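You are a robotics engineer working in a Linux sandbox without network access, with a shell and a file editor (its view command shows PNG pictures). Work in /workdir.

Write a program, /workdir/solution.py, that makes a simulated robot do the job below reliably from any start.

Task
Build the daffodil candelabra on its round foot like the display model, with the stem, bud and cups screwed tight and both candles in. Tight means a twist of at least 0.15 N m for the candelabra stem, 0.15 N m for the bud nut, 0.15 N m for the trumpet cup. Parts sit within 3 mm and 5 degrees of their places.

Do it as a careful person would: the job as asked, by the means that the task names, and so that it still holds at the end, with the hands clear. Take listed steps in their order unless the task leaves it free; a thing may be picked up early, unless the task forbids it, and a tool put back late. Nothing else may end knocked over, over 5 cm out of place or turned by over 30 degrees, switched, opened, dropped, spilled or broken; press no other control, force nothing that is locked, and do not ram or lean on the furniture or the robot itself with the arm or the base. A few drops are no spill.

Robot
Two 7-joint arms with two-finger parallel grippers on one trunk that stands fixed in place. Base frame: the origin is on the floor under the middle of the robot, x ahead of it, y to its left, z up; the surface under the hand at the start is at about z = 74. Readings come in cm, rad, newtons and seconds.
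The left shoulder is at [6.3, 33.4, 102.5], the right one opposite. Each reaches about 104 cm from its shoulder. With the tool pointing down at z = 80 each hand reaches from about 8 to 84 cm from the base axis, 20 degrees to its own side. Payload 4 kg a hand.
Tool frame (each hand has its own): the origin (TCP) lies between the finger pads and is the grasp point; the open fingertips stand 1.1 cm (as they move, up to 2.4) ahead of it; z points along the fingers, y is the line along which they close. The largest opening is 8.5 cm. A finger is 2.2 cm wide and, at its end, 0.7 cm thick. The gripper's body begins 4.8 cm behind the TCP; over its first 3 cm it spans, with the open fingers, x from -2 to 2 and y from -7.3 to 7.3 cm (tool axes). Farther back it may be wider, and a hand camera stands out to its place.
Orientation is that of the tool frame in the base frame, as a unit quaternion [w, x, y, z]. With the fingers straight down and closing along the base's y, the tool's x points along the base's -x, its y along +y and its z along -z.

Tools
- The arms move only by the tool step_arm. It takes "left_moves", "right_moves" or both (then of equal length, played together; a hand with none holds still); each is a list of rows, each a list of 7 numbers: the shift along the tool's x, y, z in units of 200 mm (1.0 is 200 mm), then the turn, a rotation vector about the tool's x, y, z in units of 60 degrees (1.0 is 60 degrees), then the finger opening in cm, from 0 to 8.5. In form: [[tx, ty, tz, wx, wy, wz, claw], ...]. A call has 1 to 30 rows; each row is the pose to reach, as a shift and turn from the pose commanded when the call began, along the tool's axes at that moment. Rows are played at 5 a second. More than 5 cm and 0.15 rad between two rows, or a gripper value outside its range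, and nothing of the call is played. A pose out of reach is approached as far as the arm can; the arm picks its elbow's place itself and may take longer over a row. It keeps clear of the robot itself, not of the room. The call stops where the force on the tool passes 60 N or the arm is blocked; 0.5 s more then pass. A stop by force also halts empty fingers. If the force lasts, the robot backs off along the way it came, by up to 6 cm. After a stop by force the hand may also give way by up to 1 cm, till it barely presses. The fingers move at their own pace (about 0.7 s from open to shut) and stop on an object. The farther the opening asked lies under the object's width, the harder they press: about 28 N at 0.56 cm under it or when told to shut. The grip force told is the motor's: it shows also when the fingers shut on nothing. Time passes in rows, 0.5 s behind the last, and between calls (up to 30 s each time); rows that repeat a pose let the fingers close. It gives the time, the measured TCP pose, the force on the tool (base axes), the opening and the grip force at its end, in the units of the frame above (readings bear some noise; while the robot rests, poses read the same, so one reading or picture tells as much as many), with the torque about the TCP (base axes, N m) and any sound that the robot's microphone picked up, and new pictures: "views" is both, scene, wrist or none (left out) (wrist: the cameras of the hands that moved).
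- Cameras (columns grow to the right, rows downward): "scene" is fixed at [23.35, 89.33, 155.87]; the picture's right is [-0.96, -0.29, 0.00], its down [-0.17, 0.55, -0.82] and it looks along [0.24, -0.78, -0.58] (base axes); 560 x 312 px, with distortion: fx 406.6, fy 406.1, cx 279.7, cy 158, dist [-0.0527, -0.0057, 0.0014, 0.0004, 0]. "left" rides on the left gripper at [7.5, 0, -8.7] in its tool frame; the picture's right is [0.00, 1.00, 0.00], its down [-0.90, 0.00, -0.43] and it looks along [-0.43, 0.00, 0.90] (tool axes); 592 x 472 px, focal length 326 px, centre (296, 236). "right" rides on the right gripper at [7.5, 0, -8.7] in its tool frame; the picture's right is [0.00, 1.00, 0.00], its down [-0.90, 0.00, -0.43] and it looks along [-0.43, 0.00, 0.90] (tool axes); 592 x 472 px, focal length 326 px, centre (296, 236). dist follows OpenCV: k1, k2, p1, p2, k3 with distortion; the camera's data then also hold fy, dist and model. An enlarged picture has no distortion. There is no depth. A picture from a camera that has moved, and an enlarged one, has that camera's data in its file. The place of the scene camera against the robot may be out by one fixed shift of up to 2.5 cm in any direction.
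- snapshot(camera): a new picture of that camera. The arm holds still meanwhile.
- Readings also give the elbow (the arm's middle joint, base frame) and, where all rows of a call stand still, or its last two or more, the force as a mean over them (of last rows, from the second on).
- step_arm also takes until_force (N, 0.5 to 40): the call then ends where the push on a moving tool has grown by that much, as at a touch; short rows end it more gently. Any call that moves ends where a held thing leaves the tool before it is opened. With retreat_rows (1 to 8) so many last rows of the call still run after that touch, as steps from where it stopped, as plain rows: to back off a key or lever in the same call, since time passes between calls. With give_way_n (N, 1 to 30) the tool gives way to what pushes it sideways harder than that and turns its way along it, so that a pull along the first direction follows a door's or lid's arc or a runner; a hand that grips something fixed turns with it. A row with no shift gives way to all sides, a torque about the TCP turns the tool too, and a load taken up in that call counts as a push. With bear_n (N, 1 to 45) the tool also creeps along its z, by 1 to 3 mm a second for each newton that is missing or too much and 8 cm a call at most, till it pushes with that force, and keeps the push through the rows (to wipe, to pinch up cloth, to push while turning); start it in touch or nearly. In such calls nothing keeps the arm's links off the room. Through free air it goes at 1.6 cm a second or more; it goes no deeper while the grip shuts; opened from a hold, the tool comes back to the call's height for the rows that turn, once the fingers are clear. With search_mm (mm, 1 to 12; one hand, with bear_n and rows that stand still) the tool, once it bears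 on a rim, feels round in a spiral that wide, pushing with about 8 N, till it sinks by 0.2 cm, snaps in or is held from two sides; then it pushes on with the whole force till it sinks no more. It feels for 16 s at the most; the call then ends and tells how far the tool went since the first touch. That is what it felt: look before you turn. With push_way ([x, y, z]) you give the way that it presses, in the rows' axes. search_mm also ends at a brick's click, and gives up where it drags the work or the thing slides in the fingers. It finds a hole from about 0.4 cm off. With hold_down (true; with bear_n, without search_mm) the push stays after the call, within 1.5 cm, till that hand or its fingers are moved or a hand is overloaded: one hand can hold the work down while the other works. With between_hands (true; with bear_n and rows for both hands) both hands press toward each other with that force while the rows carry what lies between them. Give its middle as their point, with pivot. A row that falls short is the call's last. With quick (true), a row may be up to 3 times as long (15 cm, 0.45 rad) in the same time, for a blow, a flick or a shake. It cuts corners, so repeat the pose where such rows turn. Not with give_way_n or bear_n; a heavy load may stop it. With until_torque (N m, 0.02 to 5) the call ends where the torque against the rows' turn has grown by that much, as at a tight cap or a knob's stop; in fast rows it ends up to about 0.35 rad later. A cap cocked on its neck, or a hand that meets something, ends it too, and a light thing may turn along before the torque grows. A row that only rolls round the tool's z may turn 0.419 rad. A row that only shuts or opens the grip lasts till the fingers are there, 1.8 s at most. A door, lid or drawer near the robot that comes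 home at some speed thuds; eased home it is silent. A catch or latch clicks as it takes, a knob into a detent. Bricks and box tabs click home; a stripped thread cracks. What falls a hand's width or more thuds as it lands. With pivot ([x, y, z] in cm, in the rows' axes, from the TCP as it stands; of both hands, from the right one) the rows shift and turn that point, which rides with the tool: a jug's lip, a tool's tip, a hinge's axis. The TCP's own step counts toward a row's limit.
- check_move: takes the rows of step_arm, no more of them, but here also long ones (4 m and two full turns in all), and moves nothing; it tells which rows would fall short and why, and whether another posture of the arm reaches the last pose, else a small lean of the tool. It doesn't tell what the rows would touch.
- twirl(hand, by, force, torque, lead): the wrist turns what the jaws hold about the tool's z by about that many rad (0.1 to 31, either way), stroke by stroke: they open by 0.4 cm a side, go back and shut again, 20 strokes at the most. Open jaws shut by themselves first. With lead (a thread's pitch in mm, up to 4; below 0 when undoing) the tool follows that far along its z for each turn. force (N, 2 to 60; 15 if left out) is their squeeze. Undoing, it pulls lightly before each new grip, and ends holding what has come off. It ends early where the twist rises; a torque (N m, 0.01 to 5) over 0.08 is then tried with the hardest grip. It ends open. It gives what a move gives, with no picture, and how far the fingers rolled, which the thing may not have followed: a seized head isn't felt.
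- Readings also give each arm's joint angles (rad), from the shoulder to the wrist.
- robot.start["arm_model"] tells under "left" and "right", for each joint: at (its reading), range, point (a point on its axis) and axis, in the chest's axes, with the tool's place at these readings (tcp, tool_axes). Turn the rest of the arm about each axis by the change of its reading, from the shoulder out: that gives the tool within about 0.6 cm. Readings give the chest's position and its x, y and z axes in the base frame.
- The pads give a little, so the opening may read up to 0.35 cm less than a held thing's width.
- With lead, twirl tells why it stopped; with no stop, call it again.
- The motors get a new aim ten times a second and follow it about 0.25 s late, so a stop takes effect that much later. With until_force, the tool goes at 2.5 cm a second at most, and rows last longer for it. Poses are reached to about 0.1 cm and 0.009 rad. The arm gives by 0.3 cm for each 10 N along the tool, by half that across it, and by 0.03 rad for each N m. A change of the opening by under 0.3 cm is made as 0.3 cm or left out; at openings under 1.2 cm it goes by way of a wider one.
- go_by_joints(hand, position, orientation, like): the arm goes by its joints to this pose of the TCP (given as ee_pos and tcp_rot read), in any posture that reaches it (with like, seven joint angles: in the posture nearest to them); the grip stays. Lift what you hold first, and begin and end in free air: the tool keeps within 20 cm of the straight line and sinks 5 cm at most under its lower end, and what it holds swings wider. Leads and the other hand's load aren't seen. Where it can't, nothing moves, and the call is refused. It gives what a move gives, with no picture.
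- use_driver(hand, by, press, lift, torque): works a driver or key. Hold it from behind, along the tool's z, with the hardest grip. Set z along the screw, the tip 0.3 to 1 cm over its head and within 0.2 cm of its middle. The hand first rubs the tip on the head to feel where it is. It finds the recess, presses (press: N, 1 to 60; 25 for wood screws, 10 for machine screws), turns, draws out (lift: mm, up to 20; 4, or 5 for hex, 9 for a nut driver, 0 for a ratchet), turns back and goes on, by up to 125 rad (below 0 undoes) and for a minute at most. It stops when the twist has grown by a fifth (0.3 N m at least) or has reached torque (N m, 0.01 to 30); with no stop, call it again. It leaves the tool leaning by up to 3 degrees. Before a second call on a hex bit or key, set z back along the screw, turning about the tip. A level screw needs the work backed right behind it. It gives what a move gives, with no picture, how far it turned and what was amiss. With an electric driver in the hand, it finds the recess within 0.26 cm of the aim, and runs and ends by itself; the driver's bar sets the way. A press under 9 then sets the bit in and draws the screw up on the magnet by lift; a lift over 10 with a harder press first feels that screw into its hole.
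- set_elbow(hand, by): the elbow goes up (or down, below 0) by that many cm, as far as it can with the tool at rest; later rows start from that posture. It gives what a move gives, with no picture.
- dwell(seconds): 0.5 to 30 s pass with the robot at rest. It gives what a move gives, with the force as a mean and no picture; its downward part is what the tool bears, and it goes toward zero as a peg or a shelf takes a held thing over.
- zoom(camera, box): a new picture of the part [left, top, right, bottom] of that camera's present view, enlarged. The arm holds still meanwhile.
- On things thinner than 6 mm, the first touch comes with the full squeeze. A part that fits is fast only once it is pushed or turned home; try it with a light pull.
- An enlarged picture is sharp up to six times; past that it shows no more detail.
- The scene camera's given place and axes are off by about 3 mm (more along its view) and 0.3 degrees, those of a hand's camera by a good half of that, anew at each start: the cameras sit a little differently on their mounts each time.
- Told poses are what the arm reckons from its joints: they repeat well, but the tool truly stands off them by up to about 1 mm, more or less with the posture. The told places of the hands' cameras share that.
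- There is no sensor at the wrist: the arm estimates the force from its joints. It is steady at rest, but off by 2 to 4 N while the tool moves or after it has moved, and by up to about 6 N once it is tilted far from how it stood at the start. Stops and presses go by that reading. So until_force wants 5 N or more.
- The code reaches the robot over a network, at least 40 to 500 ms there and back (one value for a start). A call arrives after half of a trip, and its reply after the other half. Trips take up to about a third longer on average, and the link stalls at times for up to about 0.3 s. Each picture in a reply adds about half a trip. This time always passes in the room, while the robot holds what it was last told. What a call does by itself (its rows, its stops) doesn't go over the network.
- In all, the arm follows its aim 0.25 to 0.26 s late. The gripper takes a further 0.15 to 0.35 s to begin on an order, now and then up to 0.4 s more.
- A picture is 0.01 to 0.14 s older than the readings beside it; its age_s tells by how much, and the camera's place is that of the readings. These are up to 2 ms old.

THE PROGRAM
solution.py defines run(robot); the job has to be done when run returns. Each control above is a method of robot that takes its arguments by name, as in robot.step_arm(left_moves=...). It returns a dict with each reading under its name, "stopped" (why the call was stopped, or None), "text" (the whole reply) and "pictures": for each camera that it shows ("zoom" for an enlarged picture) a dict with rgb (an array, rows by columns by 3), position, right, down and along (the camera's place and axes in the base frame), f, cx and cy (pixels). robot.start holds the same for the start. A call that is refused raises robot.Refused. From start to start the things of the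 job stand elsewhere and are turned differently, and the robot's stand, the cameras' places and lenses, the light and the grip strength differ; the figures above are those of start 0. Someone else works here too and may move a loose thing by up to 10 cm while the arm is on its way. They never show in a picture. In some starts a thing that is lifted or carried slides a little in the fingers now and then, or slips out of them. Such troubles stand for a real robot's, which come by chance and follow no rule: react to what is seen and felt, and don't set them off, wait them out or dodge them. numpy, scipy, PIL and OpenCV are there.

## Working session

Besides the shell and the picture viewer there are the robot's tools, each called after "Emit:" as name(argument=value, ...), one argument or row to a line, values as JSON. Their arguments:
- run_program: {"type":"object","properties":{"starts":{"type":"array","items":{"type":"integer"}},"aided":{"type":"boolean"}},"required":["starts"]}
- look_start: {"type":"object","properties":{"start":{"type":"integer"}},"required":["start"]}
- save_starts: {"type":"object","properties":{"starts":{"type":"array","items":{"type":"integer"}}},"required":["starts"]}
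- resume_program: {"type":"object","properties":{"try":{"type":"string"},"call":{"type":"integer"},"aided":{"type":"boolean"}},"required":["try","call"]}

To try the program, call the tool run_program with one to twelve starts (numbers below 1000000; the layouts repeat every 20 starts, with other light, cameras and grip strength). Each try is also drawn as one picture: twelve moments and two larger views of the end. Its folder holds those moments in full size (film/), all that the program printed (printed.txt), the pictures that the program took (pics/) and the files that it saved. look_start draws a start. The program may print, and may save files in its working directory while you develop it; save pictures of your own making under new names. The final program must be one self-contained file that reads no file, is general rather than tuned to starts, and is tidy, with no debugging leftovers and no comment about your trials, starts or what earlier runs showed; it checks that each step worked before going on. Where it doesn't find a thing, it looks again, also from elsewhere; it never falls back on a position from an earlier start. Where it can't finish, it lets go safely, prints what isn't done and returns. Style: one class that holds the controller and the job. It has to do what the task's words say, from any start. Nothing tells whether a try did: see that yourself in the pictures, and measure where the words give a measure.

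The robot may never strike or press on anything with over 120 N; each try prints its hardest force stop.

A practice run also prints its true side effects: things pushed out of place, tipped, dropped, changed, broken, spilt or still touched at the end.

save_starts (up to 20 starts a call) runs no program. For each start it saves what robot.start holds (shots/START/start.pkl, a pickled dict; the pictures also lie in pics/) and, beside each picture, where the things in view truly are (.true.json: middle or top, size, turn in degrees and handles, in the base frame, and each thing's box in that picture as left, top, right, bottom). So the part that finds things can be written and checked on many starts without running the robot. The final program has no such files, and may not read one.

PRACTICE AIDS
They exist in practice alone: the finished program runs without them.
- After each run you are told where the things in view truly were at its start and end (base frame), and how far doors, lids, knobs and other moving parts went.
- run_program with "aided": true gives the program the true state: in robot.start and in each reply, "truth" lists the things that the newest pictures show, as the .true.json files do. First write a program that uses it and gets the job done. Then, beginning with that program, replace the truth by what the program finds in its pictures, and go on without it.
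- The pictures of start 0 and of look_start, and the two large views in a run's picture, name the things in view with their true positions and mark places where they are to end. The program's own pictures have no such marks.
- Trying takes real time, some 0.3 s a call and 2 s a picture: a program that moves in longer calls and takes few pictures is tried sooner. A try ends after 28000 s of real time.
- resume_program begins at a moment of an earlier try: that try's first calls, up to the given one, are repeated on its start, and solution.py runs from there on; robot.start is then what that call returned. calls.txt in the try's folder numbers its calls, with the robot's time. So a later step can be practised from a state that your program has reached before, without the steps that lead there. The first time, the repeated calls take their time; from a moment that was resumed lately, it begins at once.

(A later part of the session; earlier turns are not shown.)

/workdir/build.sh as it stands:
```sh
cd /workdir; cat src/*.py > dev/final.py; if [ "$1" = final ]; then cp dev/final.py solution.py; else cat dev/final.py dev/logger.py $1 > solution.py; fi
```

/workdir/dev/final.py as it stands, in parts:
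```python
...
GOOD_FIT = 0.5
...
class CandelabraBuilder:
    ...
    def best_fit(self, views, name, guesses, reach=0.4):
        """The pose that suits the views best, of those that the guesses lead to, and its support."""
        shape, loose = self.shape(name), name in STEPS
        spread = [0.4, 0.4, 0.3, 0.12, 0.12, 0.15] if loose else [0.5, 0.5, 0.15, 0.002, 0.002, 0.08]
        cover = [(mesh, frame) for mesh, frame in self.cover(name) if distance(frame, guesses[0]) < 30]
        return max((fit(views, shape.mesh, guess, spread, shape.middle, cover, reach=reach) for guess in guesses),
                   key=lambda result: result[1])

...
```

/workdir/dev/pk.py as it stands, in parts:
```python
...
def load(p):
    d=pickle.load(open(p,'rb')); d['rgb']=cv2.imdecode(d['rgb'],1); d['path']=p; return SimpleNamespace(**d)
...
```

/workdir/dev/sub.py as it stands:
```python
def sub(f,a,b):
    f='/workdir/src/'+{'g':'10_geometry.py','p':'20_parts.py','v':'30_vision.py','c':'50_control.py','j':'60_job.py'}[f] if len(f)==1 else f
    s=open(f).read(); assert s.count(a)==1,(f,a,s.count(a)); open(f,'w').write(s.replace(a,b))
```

```bash
cd /workdir && tail -c +20001 src/60_job.py
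```

```text
e)
        self.squeeze = self.state[hand + "_grasp_force"]

    def choose_seat(self, hand, seats):
        load = self.load[hand]
        seat = self.plan_put(hand, load.frame, load.width, seats, self.obstacles())[1]
        if seat is None:
            load.plan.for_seat = False
            load.plan.seats = self.resting_places(load.name, 0) + self.resting_places(load.name, np.pi / 2)
            raise RuntimeError("the hand can't bring it to its place")
        return seat

    def release(self, hand, frame):
        load, self.load[hand] = self.load[hand], None
        self.poses[load.name] = frame
        self.set_claw(hand, load.width + 1.2)
        self.back_off(hand)

    def set_down(self, hand):
        """Put the load on the table in one of the poses planned for it."""
        load = self.load[hand]
        seat = self.choose_seat(hand, load.plan.seats)
        self.travel(hand, shifted(seat, 2.0 * UP) @ inverse(load.frame))
        self.measure_load(hand)
        self.settle(hand, shifted(seat, 0.9 * UP) @ inverse(load.frame))
        self.feel_way(hand, shifted(seat, -0.2 * UP) @ inverse(load.frame), 0.12, 6)
        self.release(hand, seat)

    def slide_out(self, name):
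        """Draw a part out of a spot too cramped for a grip."""
        plan = self.plan_slide(name)
        if plan is None:
            raise RuntimeError("there is no way to grip it")
        hand, tool, way = plan
        self.use(hand)
        self.travel(hand, tool @ pose((0, 0, -4.5)), 0)
        self.feel_way(hand, tool, 1.0, 10)
        start = self.tool(hand)
        self.step(hand, rows_to(start, [start] * 8 + between(start, shifted(start, way), 0.5), 0), bear_n=10,
                  push_way=(-start[2, :3]).tolist())
        self.poses[name] = shifted(self.poses[name], way)
        self.back_off(hand)

    def hand_over(self, hand):
        """Turn the load over: the other hand takes it from the opposite side, its fingers between the giver's."""
        name, taker = self.load[hand].name, OTHER[hand]
        self.travel(hand, self.choose_seat(hand, PASSING_PLACES[hand]) @ inverse(self.load[hand].frame))
        self.measure_load(hand)
        grip = GRIPS[kind_of(name)][0]
        point = grip.point + (fingertip(grip.width) - grip.bite) * UP
        tools = [self.poses[name] @ tool_pose(point, yaw) for yaw in np.radians(grip.yaws or range(0, 360, 15))]
        tool = min(tools, key=lambda tool: self.effort(taker, tool) + CHANCY * (
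            abs(tool[:3, 1] @ self.tool(hand)[:3, 1]) + (not self.reaches(taker, tool))))
        plan = SimpleNamespace(hand=taker, tool=tool, grip=grip, opening=grip.width + 1.8,
                               for_seat=name not in STOOD_UP, seats=self.resting_places(name, 0))
        self.travel(taker, tool @ pose((0, 0, -6)), plan.opening)
        try:
            self.grasp(name, plan)
        except RuntimeError:
            self.back_off(taker)
            raise
        self.release(hand, self.poses[name])
        self.use(taker)

    def insert(self, hand):
        """Bring the load over its stud or cup, feel it in and let go."""
        load = self.load[hand]
        name, step = load.name, STEPS[load.name]
        views = self.find("foot", lambda: (hand, self.seat(name)[:3, 3] + step.tip / 2 * UP, 7, yaw_and_lean(
            self.choose_seat(hand, self.seats(name)) @ inverse(load.frame))[0]))
        seat = self.choose_seat(hand, self.seats(name))

        def over_seat(height):
            return shifted(seat, height * UP) @ inverse(load.frame)

        def entered():
            return self.poses[name][2, 3] - seat[2, 3] < max(step.tip - 0.3, step.drop + 0.3)

        self.travel(hand, over_seat(step.tip + 3.2))
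        views.append(self.measure_load(hand, seat[:3, 3] + step.tip * UP))
        if self.best_fit(views[-1:], "foot", [self.poses["foot"]], 0.2)[1] < GOOD_FIT - 0.2:
            self.shunned.append(self.tool(hand))
            raise RuntimeError("the candelabra is no longer where it was")
        seat = pose(self.stud_point(views, name), seat[:3, :3])
        self.line(hand, over_seat(step.tip + 0.4), 0.8)
        self.measure_load(hand)
        self.settle(hand, over_seat(step.tip + 0.35))
        self.feel_way(hand, over_seat(step.drop - 0.12), 0.12, 6)
        if not entered():
            self.step(hand, [[0] * 7] * 3, bear_n=8, search_mm=4, push_way=(-self.tool(hand)[2, :3]).tolist())
        if not entered():
            raise RuntimeError("it didn't go on")
        self.turned[name] = 0.0
        self.release(hand, shifted(seat, step.drop * UP))

    def near_seat(self, name):
        step = STEPS[name]
        off = self.poses[name][:3, 3] - place(self.poses[step.base], step.at)
        return (step.base in self.built and name not in self.mislaid and not self.holder_of(name)
                and np.linalg.norm(off[:2]) < 0.6 and abs(off[2]) < step.tip + 0.5 and tilt_of(self.poses[name]) < 0.14)

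    def bring(self, name):
        """Get a part that was just measured onto its seat, or at least into a pose from which that can be done."""
        if not self.holder_of(name):
            plan = self.plan_fetch(name)
            if plan is None:
                self.slide_out(name)
                return
            self.pick(name, plan)
        hand = self.holder_of(name)
        if self.load[hand].plan.for_seat:
            self.insert(hand)
        elif self.load[hand].plan.seats is PASSING_PLACES[hand]:
            self.hand_over(hand)
        else:
            self.set_down(hand)

    def locate(self, name):
        if not self.holder_of(name):
            self.find(name, lambda: self.stance_to_fetch(name))

    def height_on_seat(self, name):
        """How high over its seat a part is seen to sit; None unless it sits straight and in line."""
        if not self.near_seat(name):
            return None
        shape, step = shape_named(name), STEPS[name]
        views = self.find("foot", lambda: (self.active, place(self.seat(name), shape.middle), 7, None))
        yaws = np.arange(-shape.period / 2, shape.period / 2, 0.15)
        frame, support = self.best_fit(views, name, [self.poses[name] @ upright((0, 0, 0), yaw) for yaw in (0, *yaws)])
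        self.poses[name], off = frame, frame[:3, 3] - self.stud_point(views, name)
        skew = bearing(frame[:3, 0]) - bearing(self.seat(name)[:3, 0])
        askew = step.play and abs(wrap(skew, shape.period)) > step.play
        if support < GOOD_FIT - 0.05 or np.linalg.norm(off[:2]) > 0.25 or tilt_of(frame) > 0.07 or askew:
            self.shunned.append(self.tool(self.active))
            return None
        self.poses[name] = upright(self.seat(name)[:3, 3] + (off[2] > 0.2) * off[2] * UP, bearing(frame[:3, 0]))
        return off[2]

    # ------------------------------------------------------------ screwing

    def hold_foot(self, hold):
        self.travel(hold.hand, hold.ready, hold.opening)
        self.line(hold.hand, shifted(hold.tool, 0.7 * UP), 1.5)
        self.step(hold.hand, [[0] * 6 + [hold.opening]] * 8, bear_n=25, hold_down=True,
                  push_way=(-self.tool(hold.hand)[2, :3]).tolist())
        self.check_hold(hold)

    def check_hold(self, hold):
        if distance(self.tool(hold.hand), hold.tool) > 0.8 or self.state[hold.hand + "_force"][2] < 12:
            self.shunned.append(hold.tool)
            raise RuntimeError("the other hand has no hold on the foot")

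    def take_up_stance(self, name):
        """Centre one hand's open fingers on a threaded part and hold the foot down with the other. Gives the plan."""
        plan = self.plan_screwing(name)[1]
        if plan is None:
            raise RuntimeError("there is no room to turn it and hold the foot")
        self.use(plan.hand)
        self.travel(plan.hand, shifted(plan.start, 4.5 * UP), GRIPS[kind_of(name)][0].width + 1.6)
        self.feel_way(plan.hand, plan.start, 1.0, 10)
        if distance(self.tool(plan.hand), plan.start) > 0.6:
            raise RuntimeError("the fingers didn't get round it")
        self.hold_foot(plan.hold)
        plan.start = self.centre_on(name, plan)
        self.settle(plan.hand, plan.start)
        return plan

    def leave_stance(self, plan):
        holder = plan.hold.hand
        self.step(holder, rows_to(self.tool(holder), [shifted(self.tool(holder), 1.4 * UP)], plan.hold.opening))
        self.line(holder, plan.hold.ready, 1.5)
        self.park(holder)
        self.back_off(plan.hand)

    def centre_on(self, name, plan):
        """Look at the part between the open fingers from both ends of the stroke. Gives the pose to turn it from."""
        hand, grip, views = plan.hand, GRIPS[kind_of(name)][0], []
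        for angle in (plan.sweep, -plan.sweep):
            self.roll(hand, angle)
            views.append(self.picture(hand, ball(place(self.poses[name], grip.point), 3.2)))
        frame, support = fit(views, shape_named(name).mesh, self.poses[name], [0.2, 0.2, 0.15, 0.01, 0.01, 0.1],
                             grip.point, reach=0.4)
        shift = place(frame, grip.point) - place(self.poses[name], grip.point)
        return shifted(plan.start, shift * (support > GOOD_FIT - 0.1))

    def stroke(self, hand, width, angle, lead=0.0, push=0.0):
        """Grip, turn, let go and turn back. Gives the angle turned and the twist that was held at its end.

        With a push, the turn is slow and goes only that much further once it meets resistance."""
        start = self.tool(hand)
        self.set_claw(hand, 0)
        if abs(self.opening(hand) - width) > 0.45:
            raise RuntimeError("it is not between the fingers")
        if not push:
            self.roll(hand, angle, sink=lead * angle)
        elif self.roll(hand, angle, 0.06, lead * angle, until_torque=0.2):
            self.roll(hand, push, 0.06)
        angle, twist = bearing((inverse(start) @ self.tool(hand))[:3, 0]), self.state[hand + "_torque"][2]
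        self.set_claw(hand, width + 0.9)
        twist -= self.state[hand + "_torque"][2]
        self.roll(hand, -angle)
        return angle, twist

    def screw(self, name):
        """Run a part down its thread and tighten it. True if it was felt to be tight.

        It is tight after three firm twists, or where weak fingers keep slipping on it at a twist that will do.
        The stem need only be snug, since the bud's twist goes through the stem's thread too."""
        plan, step, width = self.take_up_stance(name), STEPS[name], GRIPS[kind_of(name)][0].width
        hand, thread = plan.hand, 2 * np.pi * step.turns
        lead, first = step.drop / thread, self.turned.get(name, thread)
        turned, twists, tight = first, [], False
        while not tight and turned < max(thread, first) + 5 * np.pi and len(twists) < 24:
            self.check_hold(plan.hold)
            if turned < thread - 1.6:
                turned += self.stroke(hand, width, min(plan.sweep, thread - 1.0 - turned), lead)[0]
            else:
                angle, twist = self.stroke(hand, width, min(plan.sweep, 1.7), lead * (turned < thread),
                                           min(0.07 + 0.015 * len(twists), 0.17))
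                turned += angle
                twists.append(twist)
                snug = turned > max(thread, first) + 2 and max(twists[-3:]) >= TIGHT
                slipping = len(twists) >= 8 and np.median(twists[-5:]) > TIGHT + 0.01
                tight = sum(sorted(twists)[-3:]) >= 3 * FIRM or slipping or snug and name == "stem"
            self.turned[name] = turned
            centred = shifted(plan.start, -lead * (min(turned, thread) - min(first, thread)) * UP)
            if not tight and distance(self.tool(hand), centred) > 0.12:
                self.line(hand, centred)
        self.poses[name] = pose(self.seat(name)[:3, 3], self.poses[name][:3, :3])
        self.leave_stance(plan)
        if tight:
            print(f"{name}: tightened with {np.mean(sorted(twists)[-2:]):.2f} N m")
        return tight

    # ------------------------------------------------------------ the job

    def stand_up(self, name):
        """Stand a lying part up while the candelabra isn't yet in the way. True once it is seen to stand."""
        self.locate(name)
        if tilt_of(self.poses[name]) < UPRIGHT and not self.holder_of(name):
            return True
        self.bring(name)
        return False

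    def make_room(self, name):
        """Choose the way the arm will point, or move the foot if it stands too cramped. True once it is chosen."""
        if not self.holder_of(name):
            self.find(name, lambda: self.close_look(name, HANDS[int(self.middle(name)[1] < 0)]))
            self.direction = self.plan_direction(self.poses[name])
            if self.direction is not None:
                return True
            spots = islice((spot for spot in self.free_spots(name) if self.plan_direction(pose(spot)) is not None), 1)
            plan = self.plan_pick(name, [upright(spot, yaw) for spot, yaw in product(spots, np.arange(12) * np.pi / 6)])
            if plan is None:
                raise LookupError("there is no room to build")
            self.pick(name, plan)
        self.set_down(self.holder_of(name))
        return False

    def install(self, name):
        """Do what a part needs next. True once it is seen on its seat, and felt tight if it is screwed."""
        screwed, height = STEPS[name].turns > 0, self.height_on_seat(name)
        if height is not None and height < 0.2 and (name in self.tight or not screwed):
            self.built.append(name)
            return True
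        if height is not None and screwed:
            if self.screw(name):
                self.tight.add(name)
        else:
            self.locate(name)
            if not (screwed and self.near_seat(name)):
                self.bring(name)
        return False

    def put_on(self, *names):
        """Install parts in turn; those that are on already are checked and tightened anew."""
        for name in names:
            self.built = [part for part in self.built if part != name]
            self.tight.discard(name)
            self.persist(self.install, name)

    def skew(self):
        """How far the arm is turned against the leaves, in the way that undoes the stem."""
        return wrap(bearing(self.poses["arm"][:3, 0]) - bearing(self.poses["collar"][:3, 0]), np.pi)

    def persist(self, work, name):
        """Work at a thing till that is done. After a mishap, draw back and go on from what is then seen."""
        trouble = "it doesn't sit right"
        self.dead_ends = {hand: [] for hand in HANDS}
        for _ in range(ATTEMPTS):
            try:
                if work(name):
                    return
            except RuntimeError as mishap:
                trouble = str(mishap)
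                print(f"{name}: {trouble}")
                self.draw_back()
        raise LookupError(f"{name}: {trouble}")

    def draw_back(self):
        """Get both hands out of touch; a load stays held."""
        for hand in HANDS:
            with suppress(RuntimeError):
                if self.load[hand]:
                    self.line(hand, shifted(self.tool(hand), 3.5 * UP), 0.8)
                elif self.tool(hand)[2, 3] < TABLE + 29:
                    self.set_claw(hand, max(self.claw[hand], self.opening(hand) + 1.2))
                    self.back_off(hand)

    def let_go(self):
        """Set down what is still held, with the fingers down over a clear spot, and take the hands away."""
        for hand in HANDS:
            with suppress(RuntimeError):
                if self.load[hand]:
                    name = self.load[hand].name
                    spots = self.free_spots(name) or [np.r_[self.middle(name)[:2], TABLE]]
                    tools = [tool_pose(spot + 14 * UP, yaw) for spot, yaw in product(spots, np.arange(12) * np.pi / 6)]
                    self.travel(hand, min(tools, key=lambda tool: self.effort(hand, tool)))
                    self.feel_way(hand, shifted(self.tool(hand), -12.5 * UP), 0.5, 8)
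                    self.release(hand, self.poses[name])
                self.park(hand)

    def build(self):
        try:
            self.take_stock()
            for name in STOOD_UP:
                self.persist(self.stand_up, name)
            self.persist(self.make_room, "foot")
            self.put_on("collar", "stem", "arm", "bud")
            clamped = self.skew()
            self.put_on("petals 1", "cup 1", "petals 2", "cup 2")
            if self.skew() > clamped + SLACK:
                self.put_on("bud")
            self.put_on("candle 1", "candle 2", "candle 1")
        except (RuntimeError, LookupError) as trouble:
            print(f"Stopped: {trouble}")
        self.let_go()
        missing = [name for name in STEPS if name not in self.built]
        print("Not done: " + ", ".join(missing) if missing else "The candelabra is built.")


def run(robot):
    CandelabraBuilder(robot).build()
```

```bash
cd /workdir && ls runs | tail -14; cat dev/lg.sh; grep -n "no longer\|slipped" runs/034_start168/printed.txt | head -20; ls runs/034_start168 | head -30
```

```text
032_start110
033_start110
034_start160
034_start161
034_start162
034_start163
034_start164
034_start165
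034_start166
034_start168
034_start169
034_start171
034_start173
034_start178
# usage: lg.sh run [from] [to]  -- condensed log
grep -vE "travel |best_fit|  fit sup|plan_fetch|spot ->|find .* v[0-9]+$|measure_load [a-z]+ ?[12]? v|\(checkpoint|stud_point" runs/$1/log.txt | awk -v a=${2:-0} -v b=${3:-99999} '$1>=a && $1<=b' | sed -E "s/ cpu[0-9.]+$//; s/; the commanded pose is now the measured one//; s/, 'push_way': \[[^]]*\]//; s/  +/ /g" | cut -c1-${W:-210}
2:arm: it slipped out of the fingers
3:arm: the candelabra is no longer where it was
4:arm: the candelabra is no longer where it was
5:arm: the candelabra is no longer where it was
6:arm: the candelabra is no longer where it was
7:arm: the candelabra is no longer where it was
calls.txt
ck0100.pkl
ck0127.pkl
ck0134.pkl
ck0162.pkl
ck0262.pkl
ck0269.pkl
ck0285.pkl
ck0316.pkl
ck0328.pkl
ck0340.pkl
ck0352.pkl
ck0364.pkl
ck0382.pkl
ck0389.pkl
ck0421.pkl
ck0536.pkl
ck0545.pkl
ck0575.pkl
ck0584.pkl
ck0614.pkl
ck0696.pkl
ck0705.pkl
ck0735.pkl
ck0744.pkl
ck0774.pkl
ck0882.pkl
ck0891.pkl
ck0920.pkl
ck0929.pkl
```

```bash
cd /workdir && cat dev/logger.py
```

```text
# ================================================================ development logging (not part of the final program)
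import pickle, time, traceback, functools, base64, zlib
np.set_printoptions(precision=2, suppress=True, linewidth=200)
_L = SimpleNamespace(n=0, pics=0, truth=None, depth=0, tag="", f=None, t=0.0, save=True, resume=None, hook=None)
_NAMES = {'foot': 'candelabra foot', 'collar': 'leaf collar', 'stem': 'candelabra stem', 'arm': 'candelabra arm', 'bud': 'bud nut',
          'petals': 'petal ring', 'cup': 'trumpet cup', 'candle': 'lilac candle'}
_HC = {'foot': 2.35, 'collar': 2.1, 'stem': 5.4, 'arm': 0.85, 'bud': 2.1, 'petals': .4, 'cup': 1.9, 'candle': 5}
_B = CandelabraBuilder
def log(*a):
    if _L.f is None: _L.f = open("log.txt", "w")
    print(f"{_L.t:6.1f} #{_L.n} " + " " * _L.depth + " ".join(str(x) for x in a), file=_L.f, flush=True)
def P(F):
    if F is None: return "None"
    return f"{F[:3,3]} y{np.degrees(bearing(F[:3,0])):.0f} t{np.degrees(tilt_of(F)):.1f}"
def T(F):
    y, l = yaw_and_lean(F); return f"{F[:3,3]} y{np.degrees(y):.0f} l{np.degrees(np.linalg.norm(l)):.0f}"
def err(name, F):
    k = kind_of(name)
    if not _L.truth or F is None or k not in _NAMES: return ""
    c = place(F, (0, 0, _HC[k])); ts = [t for t in _L.truth if t['name'] == _NAMES[k]]
    if not ts: return "(not in truth)"
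    t = min(ts, key=lambda t: np.linalg.norm(c - t['centre']))
    return f"ERR{c - t['centre']} true {t['centre']} y{t['yaw']} t{t['tilt']}"
def wrap_method(name, before=None, after=None, indent=True):
    old = getattr(_B, name)
    @functools.wraps(old)
    def new(s, *a, **k):
        if before:
            m = before(s, *a, **k)
            if m is not None: log(name, m)
        _L.depth += indent; c = time.process_time()
        try: r = old(s, *a, **k)
        except BaseException as e:
            _L.depth -= indent; log(name, "RAISED", repr(e)[:200]); raise
        _L.depth -= indent
        if after:
            m = after(s, r, *a, **k)
            if m is not None: log(name, "->", m, f"cpu{time.process_time() - c:.1f}")
        return r
    setattr(_B, name, new)
_call = _B.call
def call(s, control, **k):
    _L.n += 1
    if _L.hook: _L.hook(s, control, k)
    r = _call(s, control, **k)
    _L.t = r.get("t", _L.t)
    if r.get("truth") is not None and r.get("pictures"): _L.truth = r["truth"]
    if control == "check_move" and "fall short" in r["text"]: log("check_move", r["text"][:400])
    if control == "step_arm":
        o = {a: b for a, b in k.items() if "moves" not in a}; h = "left" if "left_moves" in k else "right"
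        heard = [l for l in r["text"].split("\n") if "sound" in l.lower() or "heard" in l.lower()]
        if o or r["stopped"] or heard:
            log("step", h, o, T(s.tool(h)), "F", r[h + "_force"], "tz", r[h + "_torque"][2], "w", r[h + "_gripper_width"], r["stopped"] or "", heard or "",
                [l for l in r["text"].split("\n") if "search" in l or "felt" in l or "sank" in l] if "search_mm" in k else "")
    if control == "set_elbow": log("set_elbow", k, r[k["hand"] + "_elbow"], np.array(r[k["hand"] + "_joint angles"]), r["stopped"] or "")
    if control == "step_arm" and r[h + "_elbow"][2] < 108: log("LOW ELBOW", h, r[h + "_elbow"])
    if control == "go_by_joints": log("go_by_joints", k["hand"], r["stopped"])
    return r
_B.call = call
_picture = _B.picture
def picture(s, hand, points=None):
    v = _picture(s, hand, points); _L.pics += 1
    if _L.save:
        d = dict(rgb=cv2.imencode(".png", v.rgb)[1], f=v.f, centre=v.centre + .5, tool=s.tool(hand), frame=v.frame, opening=s.opening(hand), hand=hand,
                 truth=_L.truth, aim=None, t=_L.t, poses={a: b.copy() for a, b in s.poses.items()}, built=list(s.built), tint=v.tint,
                 load=s.load[hand] and (s.load[hand].name, s.load[hand].frame.copy()))
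        pickle.dump(d, open(f"v{_L.pics:03d}_{_L.tag}.pkl", "wb"))
    return v
_B.picture = picture
def tag(t):
    def f(s, *a, **k):
        n = next((x for x in a if isinstance(x, str) and x not in HANDS), None) or next((l.name for l in s.load.values() if l), "")
        _L.tag = t + "_" + n.replace(" ", ""); return n + f" v{_L.pics + 1}"
    return f
def checkpoint(s, name):
    d = {k: v for k, v in vars(s).items() if k not in ("robot", "state", "take_stock", "persist", "put_on")}
    d["lens"] = {h: dict(rgb=np.zeros((472, 592, 0)), **{k: s.robot.start["pictures"][h][k] for k in ("f", "cx", "cy")}) for h in HANDS}
    pickle.dump(d, open(f"ck{_L.n:04d}.pkl", "wb"))
    return tag("seat")(s, name) + f" (checkpoint {_L.n})"
def name_of(s, hand): return s.load[hand].name if s.load[hand] else ""
wrap_method("take_stock", tag("survey"), lambda s, r: f"mislaid {s.mislaid} " + str([k for k in s.poses if "board" in k]))
wrap_method("calibrate", None, lambda s, r, h: f"{h} {s.mount[h][:3,3] - CAMERA[:3,3] if h in s.mount else None}")
wrap_method("spot", None, lambda s, r, v, n, *a: f"{n} {P(r)}")
wrap_method("best_fit", None, lambda s, r, v, n, g, *a: None if "survey" in _L.tag else f"{n} sup {r[1]:.2f} of {len(g)}")
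wrap_method("match", None, lambda s, r, v, n: f"{n} {P(r)} {err(n, r)}")
wrap_method("find", tag("find"))
wrap_method("persist", lambda s, w, n: "=========== " + w.__name__ + " " + n)
wrap_method("height_on_seat", checkpoint, lambda s, r, n: f"{r} {P(s.poses[n])} {err(n, s.poses[n])}")
wrap_method("stud_point", None, lambda s, r, v, n: f"{r} vs seat {r - s.seat(n)[:3,3]}")
wrap_method("measure_load", tag("load"), lambda s, r, h, *a: f"{P(s.poses[name_of(s, h)])} inhand {place(s.load[h].frame, s.load[h].point)} {err(name_of(s, h), s.poses[name_of(s, h)])}")
wrap_method("plan_fetch", None, lambda s, r, n, **k: None if k else r and f"{n} {r.hand} {T(r.tool)} for_seat {r.for_seat} sure {r.sure} w{r.grip.width}" or n + " None")
wrap_method("plan_direction", None, lambda s, r, f: f"{None if r is None else np.degrees(r)}")
wrap_method("pick", tag("pick"), lambda s, r, n, p: f"w {s.opening(p.hand)} grip {s.state[p.hand + '_grasp_force']}")
wrap_method("slide_out", tag("slide"))
wrap_method("plan_slide", None, lambda s, r, n: r and f"{r[0]} {T(r[1])} {r[2]}")
wrap_method("set_down", tag("down"))
wrap_method("hand_over", tag("pass"), lambda s, r, h: f"w {s.opening(OTHER[h])}")
wrap_method("insert", tag("insert"))
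wrap_method("release", lambda s, h, F: f"{P(s.poses[name_of(s, h)])} off {s.poses[name_of(s, h)][:3,3] - F[:3,3]}")
wrap_method("screw", tag("screw"), lambda s, r, n: f"{r} turned {np.degrees(s.turned.get(n, 0)):.0f}")
wrap_method("hold_foot", lambda s, p: f"{p.hand} {T(p.tool)} open {p.opening}", lambda s, r, p: f"{s.tool(p.hand)[:3,3] - p.tool[:3,3]}")
wrap_method("centre_on", None, lambda s, r, n, p: f"sweep {np.degrees(p.sweep):.0f} {r[:3,3] - p.start[:3,3]} {err(n, shifted(s.poses[n], r[:3,3] - p.start[:3,3]))}")
wrap_method("stroke", None, lambda s, r, *a: f"{np.degrees(r[0]):.0f} twist {r[1]:.2f} gentle {len(a) > 4} holder {s.tool(OTHER[a[0]])[:3,3]} F{s.state[OTHER[a[0]] + '_force']} w{s.opening(OTHER[a[0]])}")
wrap_method("follow_leaves", None, lambda s, r, v: "collar " + P(s.poses["collar"])[-10:] + " arm " + P(s.poses["arm"])[-10:] + " true arm" + err("arm", s.poses["arm"])[-12:] + " collar" + err("collar", s.poses["collar"])[-12:])
wrap_method("travel", lambda s, h, g, *a: f"{h} {T(g)} from q{np.array(s.state[h + '_joint angles'])}", indent=False)
wrap_method("skew", None, lambda s, r: f"{np.degrees(r):.1f}")
wrap_method("unwind", lambda s, h: f"{h} {T(s.tool(h))} q{np.array(s.state[h + '_joint angles'])}", lambda s, r, h: f"q{np.array(s.state[h + '_joint angles'])}")
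wrap_method("draw_back", lambda s: "")
wrap_method("let_go", tag("end"))
_fit = fit
def fit(views, mesh, frame, *a, **k):
    r = _fit(views, mesh, frame, *a, **k)
    if k.get("near") or k.get("axes") is not None or "screw" in _L.tag: log("fit", f"sup {r[1]:.2f} moved {r[0][:3,3] - frame[:3,3]}")
    return r
def run(robot):
    try:
        if _L.resume:
            d = pickle.loads(zlib.decompress(base64.b64decode(_L.resume[1]))); _L.n = _L.resume[0]
            b = _B.__new__(_B); lens = d.pop("lens"); vars(b).update(dead_ends={h: [] for h in HANDS}, squeeze=22); vars(b).update(d)
            class R:
                start = {**robot.start, "pictures": lens}
                def __getattr__(s, k): return getattr(robot, k)
            b.robot = R(); b.state = robot.start; b.call("dwell", seconds=0.5); b.take_stock = lambda: None
            inst = b.persist; done = set(b.built); put = b.put_on
            b.persist = lambda w, n: inst(w, n) if w.__name__ == "install" else None
            def put_on(*ns):
                for n in ns:
                    if n in done: done.discard(n)
                    else: put(n)
            b.put_on = put_on
        else: b = _B(robot)
        b.build()
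        log("END cpu", time.process_time())
    except Exception:
        log(traceback.format_exc()); print("CRASH", traceback.format_exc()[-400:])
```

```bash
cd /workdir && grep -n "RAISED" runs/034_start168/log.txt | cut -c1-200; awk '/=========== install arm/,/=========== install bud/' runs/034_start168/log.txt | grep -v "travel \|fit sup" | cut -c1-190 | sed -n 20,110p
```

```text
264: 470.9 #283    travel RAISED RuntimeError('it slipped out of the fingers')
265: 470.9 #283   find RAISED RuntimeError('it slipped out of the fingers')
266: 470.9 #283  insert RAISED RuntimeError('it slipped out of the fingers')
303: 518.2 #315  insert RAISED RuntimeError('the candelabra is no longer where it was')
319: 531.7 #327  insert RAISED RuntimeError('the candelabra is no longer where it was')
335: 545.1 #339  insert RAISED RuntimeError('the candelabra is no longer where it was')
351: 558.6 #351  insert RAISED RuntimeError('the candelabra is no longer where it was')
367: 572.4 #363  insert RAISED RuntimeError('the candelabra is no longer where it was')
 473.6 #285  height_on_seat arm v51 (checkpoint 285)
 473.6 #285  height_on_seat -> None [46.53 17.99 74.  ] y-69 t0.1 ERR[ 3.43  1.09 -3.75] true [43.1, 16.9, 78.6] y-93.0 t0 cpu0.0
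 473.6 #285  find arm v51
 478.4 #292    best_fit -> arm sup 0.19 of 1 cpu0.1
 478.4 #292    best_fit -> arm sup 0.16 of 1 cpu0.1
 478.4 #292    best_fit -> arm sup 0.20 of 1 cpu0.1
 478.4 #292    best_fit -> arm sup 0.16 of 1 cpu0.1
 478.4 #292    best_fit -> arm sup 0.72 of 1 cpu0.1
 478.4 #292   spot -> arm [50.44 19.38 75.09] y76 t90.8 cpu10.4
 478.4 #292   plan_fetch -> arm left [54.54 26.62 76.95] y166 l26 for_seat True sure True w2.2 cpu0.3
 493.8 #298    best_fit -> arm sup 0.62 of 1 cpu0.1
 493.8 #298    best_fit -> arm sup 0.62 of 3 cpu0.2
 493.8 #298   match -> arm [50.45 19.44 75.24] y76 t90.1 ERR[-0.02  0.04  0.04] true [51.3, 19.2, 75.2] y-104.0 t90 cpu2.2
 493.8 #298  plan_fetch -> arm left [54.59 26.7  76.84] y166 l25 for_seat True sure True w2.2 cpu0.4
 493.8 #298  pick arm v55
 498.6 #301   best_fit -> arm sup 0.76 of 1 cpu0.1
 501.4 #302   step left {'until_force': 10} [54.6  26.68 76.84] y166 l25 F [0.5, -1.7, 0.1] tz 0.1 w 3.23   
 504.2 #304  pick -> w 2.21 grip 32.9 cpu0.2
 504.2 #304  insert arm v56
 504.2 #304   find foot v56
 511.3 #310     best_fit -> foot sup 0.75 of 1 cpu0.2
 511.3 #310     best_fit -> foot sup 0.75 of 5 cpu0.8
 511.3 #310    match -> foot [59.04 14.86 73.94] y-0 t0.1 ERR[-0.06 -0.04 -0.01] true [59.1, 14.9, 76.3] y-170.0 t0 cpu1.6
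 518.2 #314   measure_load arm v58
 518.2 #315   measure_load -> [59.11 14.89 91.81] y3 t0.4 inhand [ 0.32 -0.    1.85] ERR[ 0.01 -0.01  0.06] true [59.1, 14.9, 92.6] y-177.0 t0 cpu0.1
 518.2 #315   best_fit -> foot sup 0.00 of 1 cpu0.1
 518.2 #315  insert RAISED RuntimeError('the candelabra is no longer where it was')
 518.2 #315  draw_back 
 520.2 #316  height_on_seat arm v59 (checkpoint 316)
 520.2 #316  height_on_seat -> None [59.   14.83 95.24] y3 t0.3 ERR[-0.1  -0.06  3.49] true [59.1, 14.9, 92.6] y-177.0 t0 cpu0.0
 520.2 #316  insert arm v59
 520.2 #316   find foot v59
 525.2 #322     best_fit -> foot sup 0.76 of 1 cpu0.2
 525.2 #322     best_fit -> foot sup 0.76 of 5 cpu0.9
 525.2 #322    match -> foot [59.08 14.83 73.99] y-0 t0.1 ERR[-0.02 -0.07  0.04] true [59.1, 14.9, 76.3] y-170.0 t0 cpu1.6
 531.7 #326   measure_load arm v61
 531.7 #327   measure_load -> [59.08 14.8  91.64] y4 t0.2 inhand [ 0.32 -0.    1.85] ERR[-0.02 -0.   -0.01] true [59.1, 14.8, 92.5] y-177.0 t0 cpu0.1
 531.7 #327   best_fit -> foot sup 0.00 of 1 cpu0.1
 531.7 #327  insert RAISED RuntimeError('the candelabra is no longer where it was')
 531.7 #327  draw_back 
 533.7 #328  height_on_seat arm v62 (checkpoint 328)
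 533.7 #328  height_on_seat -> None [59.1  14.74 95.15] y3 t0.3 ERR[-0.   -0.06  3.5 ] true [59.1, 14.8, 92.5] y-177.0 t0 cpu0.0
 533.7 #328  insert arm v62
 533.7 #328   find foot v62
 538.8 #334     best_fit -> foot sup 0.76 of 1 cpu0.2
 538.8 #334     best_fit -> foot sup 0.76 of 5 cpu0.8
 538.8 #334    match -> foot [59.04 14.82 73.95] y-0 t0.1 ERR[-0.06 -0.07 -0.  ] true [59.1, 14.9, 76.3] y-170.0 t0 cpu1.5
 545.1 #338   measure_load arm v64
 545.1 #339   measure_load -> [58.97 14.87 91.71] y4 t0.5 inhand [ 0.32 -0.    1.85] ERR[-0.04 -0.03  0.06] true [59.0, 14.9, 92.5] y-176.0 t0 cpu0.1
 545.1 #339   best_fit -> foot sup 0.00 of 1 cpu0.1
 545.1 #339  insert RAISED RuntimeError('the candelabra is no longer where it was')
 545.1 #339  draw_back 
 547.0 #340  height_on_seat arm v65 (checkpoint 340)
 547.0 #340  height_on_seat -> None [59.01 14.84 95.24] y4 t0.6 ERR[ 0.   -0.06  3.59] true [59.0, 14.9, 92.5] y-176.0 t0 cpu0.0
 547.0 #340  insert arm v65
 547.0 #340   find foot v65
 552.2 #346     best_fit -> foot sup 0.71 of 1 cpu0.3
 552.2 #346     best_fit -> foot sup 0.71 of 5 cpu0.9
 552.2 #346    match -> foot [59.05 14.83 73.95] y-0 t0.1 ERR[-0.05 -0.07 -0.  ] true [59.1, 14.9, 76.3] y-170.0 t0 cpu1.6
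 558.6 #350   measure_load arm v67
 558.6 #351   measure_load -> [59.12 14.74 91.4 ] y4 t2.2 inhand [ 0.21 -0.    1.88] ERR[-0.01 -0.04  0.05] true [59.1, 14.8, 92.2] y-176.0 t2 cpu0.2
 558.6 #351   best_fit -> foot sup 0.00 of 1 cpu0.1
 558.6 #351  insert RAISED RuntimeError('the candelabra is no longer where it was')
 558.6 #351  draw_back 
 560.7 #352  height_on_seat arm v68 (checkpoint 352)
 560.7 #352  height_on_seat -> None [59.14 14.69 94.84] y4 t2.0 ERR[ 0.02 -0.09  3.49] true [59.1, 14.8, 92.2] y-176.0 t2 cpu0.0
 560.7 #352  insert arm v68
 560.7 #352   find foot v68
 565.7 #358     best_fit -> foot sup 0.74 of 1 cpu0.2
 565.7 #358     best_fit -> foot sup 0.74 of 5 cpu0.9
 565.7 #358    match -> foot [59.02 14.8  74.  ] y-0 t0.1 ERR[-0.08 -0.1   0.05] true [59.1, 14.9, 76.3] y-170.0 t0 cpu1.6
 572.4 #362   measure_load arm v70
 572.4 #363   measure_load -> [59.09 14.97 91.66] y4 t0.5 inhand [ 0.22 -0.    1.87] ERR[-0.01 -0.03  0.01] true [59.1, 15.0, 92.5] y-176.0 t1 cpu0.1
 572.4 #363   best_fit -> foot sup 0.00 of 1 cpu0.1
 572.4 #363  insert RAISED RuntimeError('the candelabra is no longer where it was')
 572.4 #363  draw_back 
 574.4 #364  height_on_seat arm v71 (checkpoint 364)
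 574.4 #364  height_on_seat -> None [59.13 14.89 95.15] y4 t0.5 ERR[ 0.03 -0.11  3.5 ] true [59.1, 15.0, 92.5] y-176.0 t1 cpu0.0
 574.4 #364  insert arm v71
 574.4 #364   find foot v71
 579.4 #370     best_fit -> foot sup 0.75 of 1 cpu0.2
 579.4 #370     best_fit -> foot sup 0.75 of 5 cpu0.8
 579.4 #370    match -> foot [59.05 14.85 73.94] y0 t0.1 ERR[-0.05 -0.05 -0.01] true [59.1, 14.9, 76.3] y-170.0 t0 cpu1.5
 585.6 #374   measure_load arm v73
 585.6 #375   measure_load -> [59.07 14.79 91.72] y3 t0.2 inhand [ 0.22 -0.    1.85] ERR[-0.03 -0.01  0.07] true [59.1, 14.8, 92.5] y-177.0 t0 cpu0.1
 585.6 #375   best_fit -> foot sup 0.87 of 1 cpu0.1
 585.6 #375   stud_point -> [59.05 14.86 86.22] vs seat [ 0.    0.01 -0.02] cpu0.1
 587.5 #376   measure_load arm v74
 587.5 #377   measure_load -> [59.06 14.9  88.94] y4 t0.4 inhand [ 0.23 -0.    1.84] ERR[ 0.06 -0.01  0.09] true [59.0, 14.9, 89.7] y-177.0 t0 cpu0.1
 595.0 #380   step left {'until_force': 6} [66.98 17.06 88.68] y93 l64 F [2.9, 0.0, 0.4] tz -0.07 w 2.21   
 595.0 #380   release [59.01 14.86 86.33] y3 t0.5 off [-0.04 -0.    0.11]
```

```bash
cd /workdir && ls runs/034_start168 | grep -E "v0(5[6-9]|6[0-1]|7[1-4])"; cat dev/ck.py; python - <<'E'
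import pickle,cv2,glob,numpy as np
ims=[]
for n in (58,73):
    f=glob.glob(f'runs/034_start168/v{n:03d}_*.pkl')[0]
    d=pickle.load(open(f,'rb'))
    im=cv2.imdecode(d['rgb'],1)
    print(n,im.shape,d['f'],d['centre'],d['tool'][:3,3],d['tool'][:3,2])
    ims.append(im[...,::-1])
cv2.imwrite('view/a168.png',np.hstack(ims))
E
```

```text
v056_find_foot.pkl
v057_find_foot.pkl
v058_load_arm.pkl
v059_find_foot.pkl
v060_find_foot.pkl
v061_load_arm.pkl
v071_find_foot.pkl
v072_find_foot.pkl
v073_load_arm.pkl
v074_load_arm.pkl
exec(open('/workdir/dev/vis.py').read())
def restore(path,n):
    b=builder(n); d=pickle.load(open(path,'rb')); d.pop('lens'); vars(b).update(d); return b
def P(F):
    if F is None: return "None"
    return f"{F[:3,3]} y{np.degrees(bearing(F[:3,0])):.0f} t{np.degrees(tilt_of(F)):.1f}"
def T(F):
    y, l = yaw_and_lean(F); return f"{F[:3,3]} y{np.degrees(y):.0f} l{np.degrees(np.linalg.norm(l)):.0f}"
def VR(p):
    """a logged view, as the program had it"""
    d=pk.load(p); cover=[(hand_mesh(d.opening),d.tool)]
    if d.load: cover.append((shape_named(d.load[0]).mesh,d.tool@d.load[1]))
    v=view_of(d.rgb,d.f,d.centre,d.frame,cover,d.tint); v.d=d; return v
def state(v,n):
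    b=builder(n); b.poses={k:x.copy() for k,x in v.d.poses.items()}; b.built=list(v.d.built)
    if v.d.load: b.load[v.d.hand]=SimpleNamespace(name=v.d.load[0],frame=v.d.load[1],width=v.d.opening,point=GRIPS[kind_of(v.d.load[0])][0].point)
    return b
def drawfit(v,items,cover=(),scale=1):
    im=cv2.resize(v.rgb,None,fx=scale,fy=scale,interpolation=cv2.INTER_CUBIC)
    for mesh,frame in items:
        p,n=outline(v,mesh,frame); s=uncovered(v,p,cover); p,n=p[s],n[s]
        if not len(p): continue
        px=project(v,p); o,st=edges_across(v,px,n,4); tol=max(1.2,.03*v.f/np.linalg.norm(frame[:3,3]-v.frame[:3,3])); q=np.max(st*np.exp(-.5*(o/tol)**2),1)
        for u,k in zip((px+.5)*scale-.5,q): cv2.circle(im,(int(round(u[0]*4)),int(round(u[1]*4))),6,(0,0,255) if k>.4 else (255,0,0),-1,cv2.LINE_AA,2)
    return im
def truth(v,name,F):
    k=kind_of(name); c=place(F,(0,0,HC[k])); ts=[t for t in v.d.truth if NAMES.get(t['name'])==k]
    return min(ts,key=lambda t:np.linalg.norm(c-t['centre'])) if ts else None
58 (472, 592, 3) 570.3 [ 74.4 108.1] [66.9945463  17.19736133 94.08778601] [ 0.05075762 -0.90354022 -0.42548646]
73 (472, 592, 3) 570.5 [ 74.2 107.2] [67.005922   17.01758389 94.17994931] [ 0.02006873 -0.89221287 -0.45116896]
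```

View /workdir/view/a168.png

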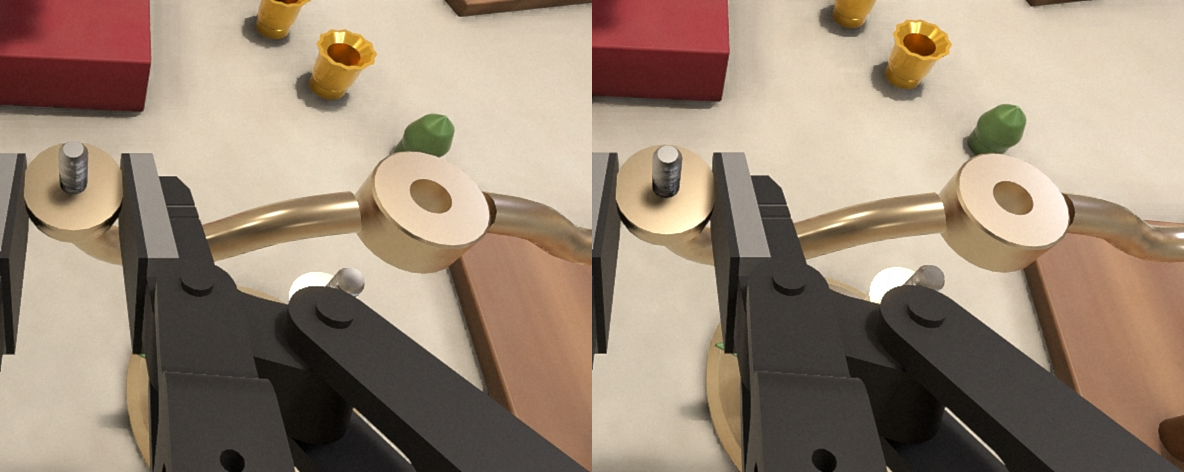

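```bash
cd /workdir && python - <<'E'
exec(open('/workdir/dev/sub.py').read())
sub('j','''        if self.best_fit(views[-1:], "foot", [self.poses["foot"]], 0.2)[1] < GOOD_FIT - 0.2:
''','''        support = self.best_fit(views[-1:], "foot", [self.poses["foot"]], 0.2)[1]  # zero if the hand hides it
        if 0 < support < GOOD_FIT - 0.2:
''')
E
grep -n -B14 -A25 "fell short" runs/034_start171/log.txt | grep -v "fit sup" | cut -c1-220 | head -70
```

```text
518- 765.2 #492   measure_load -> [41.68 11.77 92.18] y-33 t23.1 inhand [ 0.25 -0.08  2.13] ERR[-0.05  0.09  0.14] true [41.6, 11.6, 92.4] y-89.0 t23 cpu3.7
519- 765.2 #492   best_fit -> foot sup 0.73 of 1 cpu0.3
521- 765.2 #492   stud_point -> [41.47 11.55 88.44] vs seat [ 0.05  0.01 -0.06] cpu0.2
522- 771.0 #493   measure_load petals 1 v80
524- 771.0 #494   measure_load -> [41.48 11.6  90.18] y-28 t0.3 inhand [ 0.25 -0.09  2.14] ERR[-0.02  0.1   0.08] true [41.5, 11.5, 90.5] y-88.0 t0 cpu0.2
525- 776.6 #497   step right {'until_force': 6} [41.99 11.78 90.89] y-145 l23 F [-0.5, 0.0, 3.7] tz 0.15 w 5.31   
526- 776.6 #497   release [41.42 11.52 88.42] y-28 t0.1 off [-0.05 -0.03 -0.02]
527: 779.6 #499   release RAISED RuntimeError('the right arm fell short')
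528: 779.6 #499  insert RAISED RuntimeError('the right arm fell short')
529- 779.6 #499  draw_back 
530- 781.7 #501  height_on_seat petals 1 v81 (checkpoint 501)
531- 781.7 #501   find foot v81
532- 781.7 #501    travel right [43.43  5.06 97.06] y-145 l0 from q[ 0.81  1.16 -0.16  0.32  0.02  2.04 -0.28]
533- 784.6 #506    travel right [36.02 15.74 97.06] y-145 l0 from q[ 0.7   0.6  -0.15  1.28  0.09  1.27 -0.26]
534- 786.7 #510     best_fit -> foot sup 0.72 of 1 cpu0.4
535- 786.7 #510     best_fit -> foot sup 0.72 of 5 cpu1.4
536- 786.7 #510    match -> foot [34.63  7.31 74.04] y0 t0.2 ERR[-0.07  0.1   0.09] true [34.7, 7.2, 76.3] y-78.0 t0 cpu2.9
537- 786.7 #510     best_fit -> collar sup 0.78 of 6 cpu0.5
538- 786.7 #510    follow_leaves -> collar ] y30 t0.0 arm ] y32 t0.0 true arm.1] y32.0 t0 collar.5] y30.0 t0 cpu0.5
539- 786.7 #510   best_fit -> petals 1 sup 0.67 of 8 cpu1.0
541- 786.7 #510   stud_point -> [41.46 11.55 88.43] vs seat [ 0.06 -0.01 -0.02] cpu0.1
542- 786.7 #510  height_on_seat -> 0.0231623985474414 [41.4  11.56 88.44] y-28 t0.0 ERR[-0.1   0.06  0.14] true [41.5, 11.5, 88.7] y-88.0 t0 cpu4.8
543- 786.7 #510 persist =========== install cup 1
544- 786.7 #510  height_on_seat cup 1 v85 (checkpoint 510)
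545- 786.7 #510  height_on_seat -> None [60.11 -8.68 74.15] y4 t0.1 ERR[0.01 0.12 0.15] true [60.1, -8.8, 75.9] y94.0 t0 cpu0.0
546- 786.7 #510  find cup 1 v85
547- 786.7 #510   plan_fetch -> cup 1 right [60.1  -8.68 78.28] y-157 l0 for_seat True sure True w3.3 cpu0.6
548- 786.7 #510   travel right [55.7  -3.45 84.41] y-157 l0 from q[ 0.94  0.7  -0.15  1.1   0.11  1.35 -0.48]
549- 795.5 #513   travel right [ 60.72 -15.44  84.41] y-157 l0 from q[ 0.49  0.83 -0.09  1.27  0.07  1.05 -0.18]
550- 798.2 #516    best_fit -> cup 1 sup 0.89 of 1 cpu0.1
551- 798.2 #516    best_fit -> cup 1 sup 0.89 of 3 cpu0.2
552- 798.2 #516   match -> cup 1 [60.07 -8.68 74.13] y4 t0.0 ERR[-0.03  0.12  0.13] true [60.1, -8.8, 75.9] y94.0 t0 cpu0.8
553- 798.2 #516  plan_fetch -> cup 1 right [60.07 -8.68 78.25] y-157 l0 for_seat True sure True w3.3 cpu0.7
```

```bash
cd /workdir && bash build.sh final && cp -r src src_bak_035 && python - <<'E'
import ast,re,collections
s=open('solution.py').read(); t=ast.parse(s)
defs=set()
for n in t.body:
    if isinstance(n,(ast.FunctionDef,ast.ClassDef)):
        defs.add(n.name)
        if isinstance(n,ast.ClassDef): defs|={m.name for m in n.body if isinstance(m,ast.FunctionDef)}
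    elif isinstance(n,ast.Assign):
        defs|={x.id for g in n.targets for x in ast.walk(g) if isinstance(x,ast.Name)}
    elif isinstance(n,(ast.Import,ast.ImportFrom)):
        defs|={(a.asname or a.name) for a in n.names}
c=collections.Counter(re.findall(r'\w+',s))
print('unused',[d for d in defs if c[d]<2])
attrs=collections.Counter(re.findall(r'self\.(\w+)',s)); print('once',[a for a,k in attrs.items() if k<2 and a not in defs])
print('long',[i for i,l in enumerate(s.split('\n'),1) if len(l)>120])
print([w for w in ('open(','truth','pickle','start 0','trial run','debug','TODO') if w in s])
print(len(s.split('\n')))
E
OMP_NUM_THREADS=1 timeout 500 python dev/fake.py 3 2>&1 | tail -5; bash build.sh final; tail -5 solution.py
```

```text
unused ['__init__']
once []
long []
[]
1865
bud: tightened with 0.30 N m
cup 1: tightened with 0.30 N m
cup 2: tightened with 0.30 N m
The candelabra is built.
3 sim 921.9 cpu 72 calls 819 pics 160 noik 0 dir 15
        print("Not done: " + ", ".join(missing) if missing else "The candelabra is built.")


def run(robot):
    CandelabraBuilder(robot).build()
```

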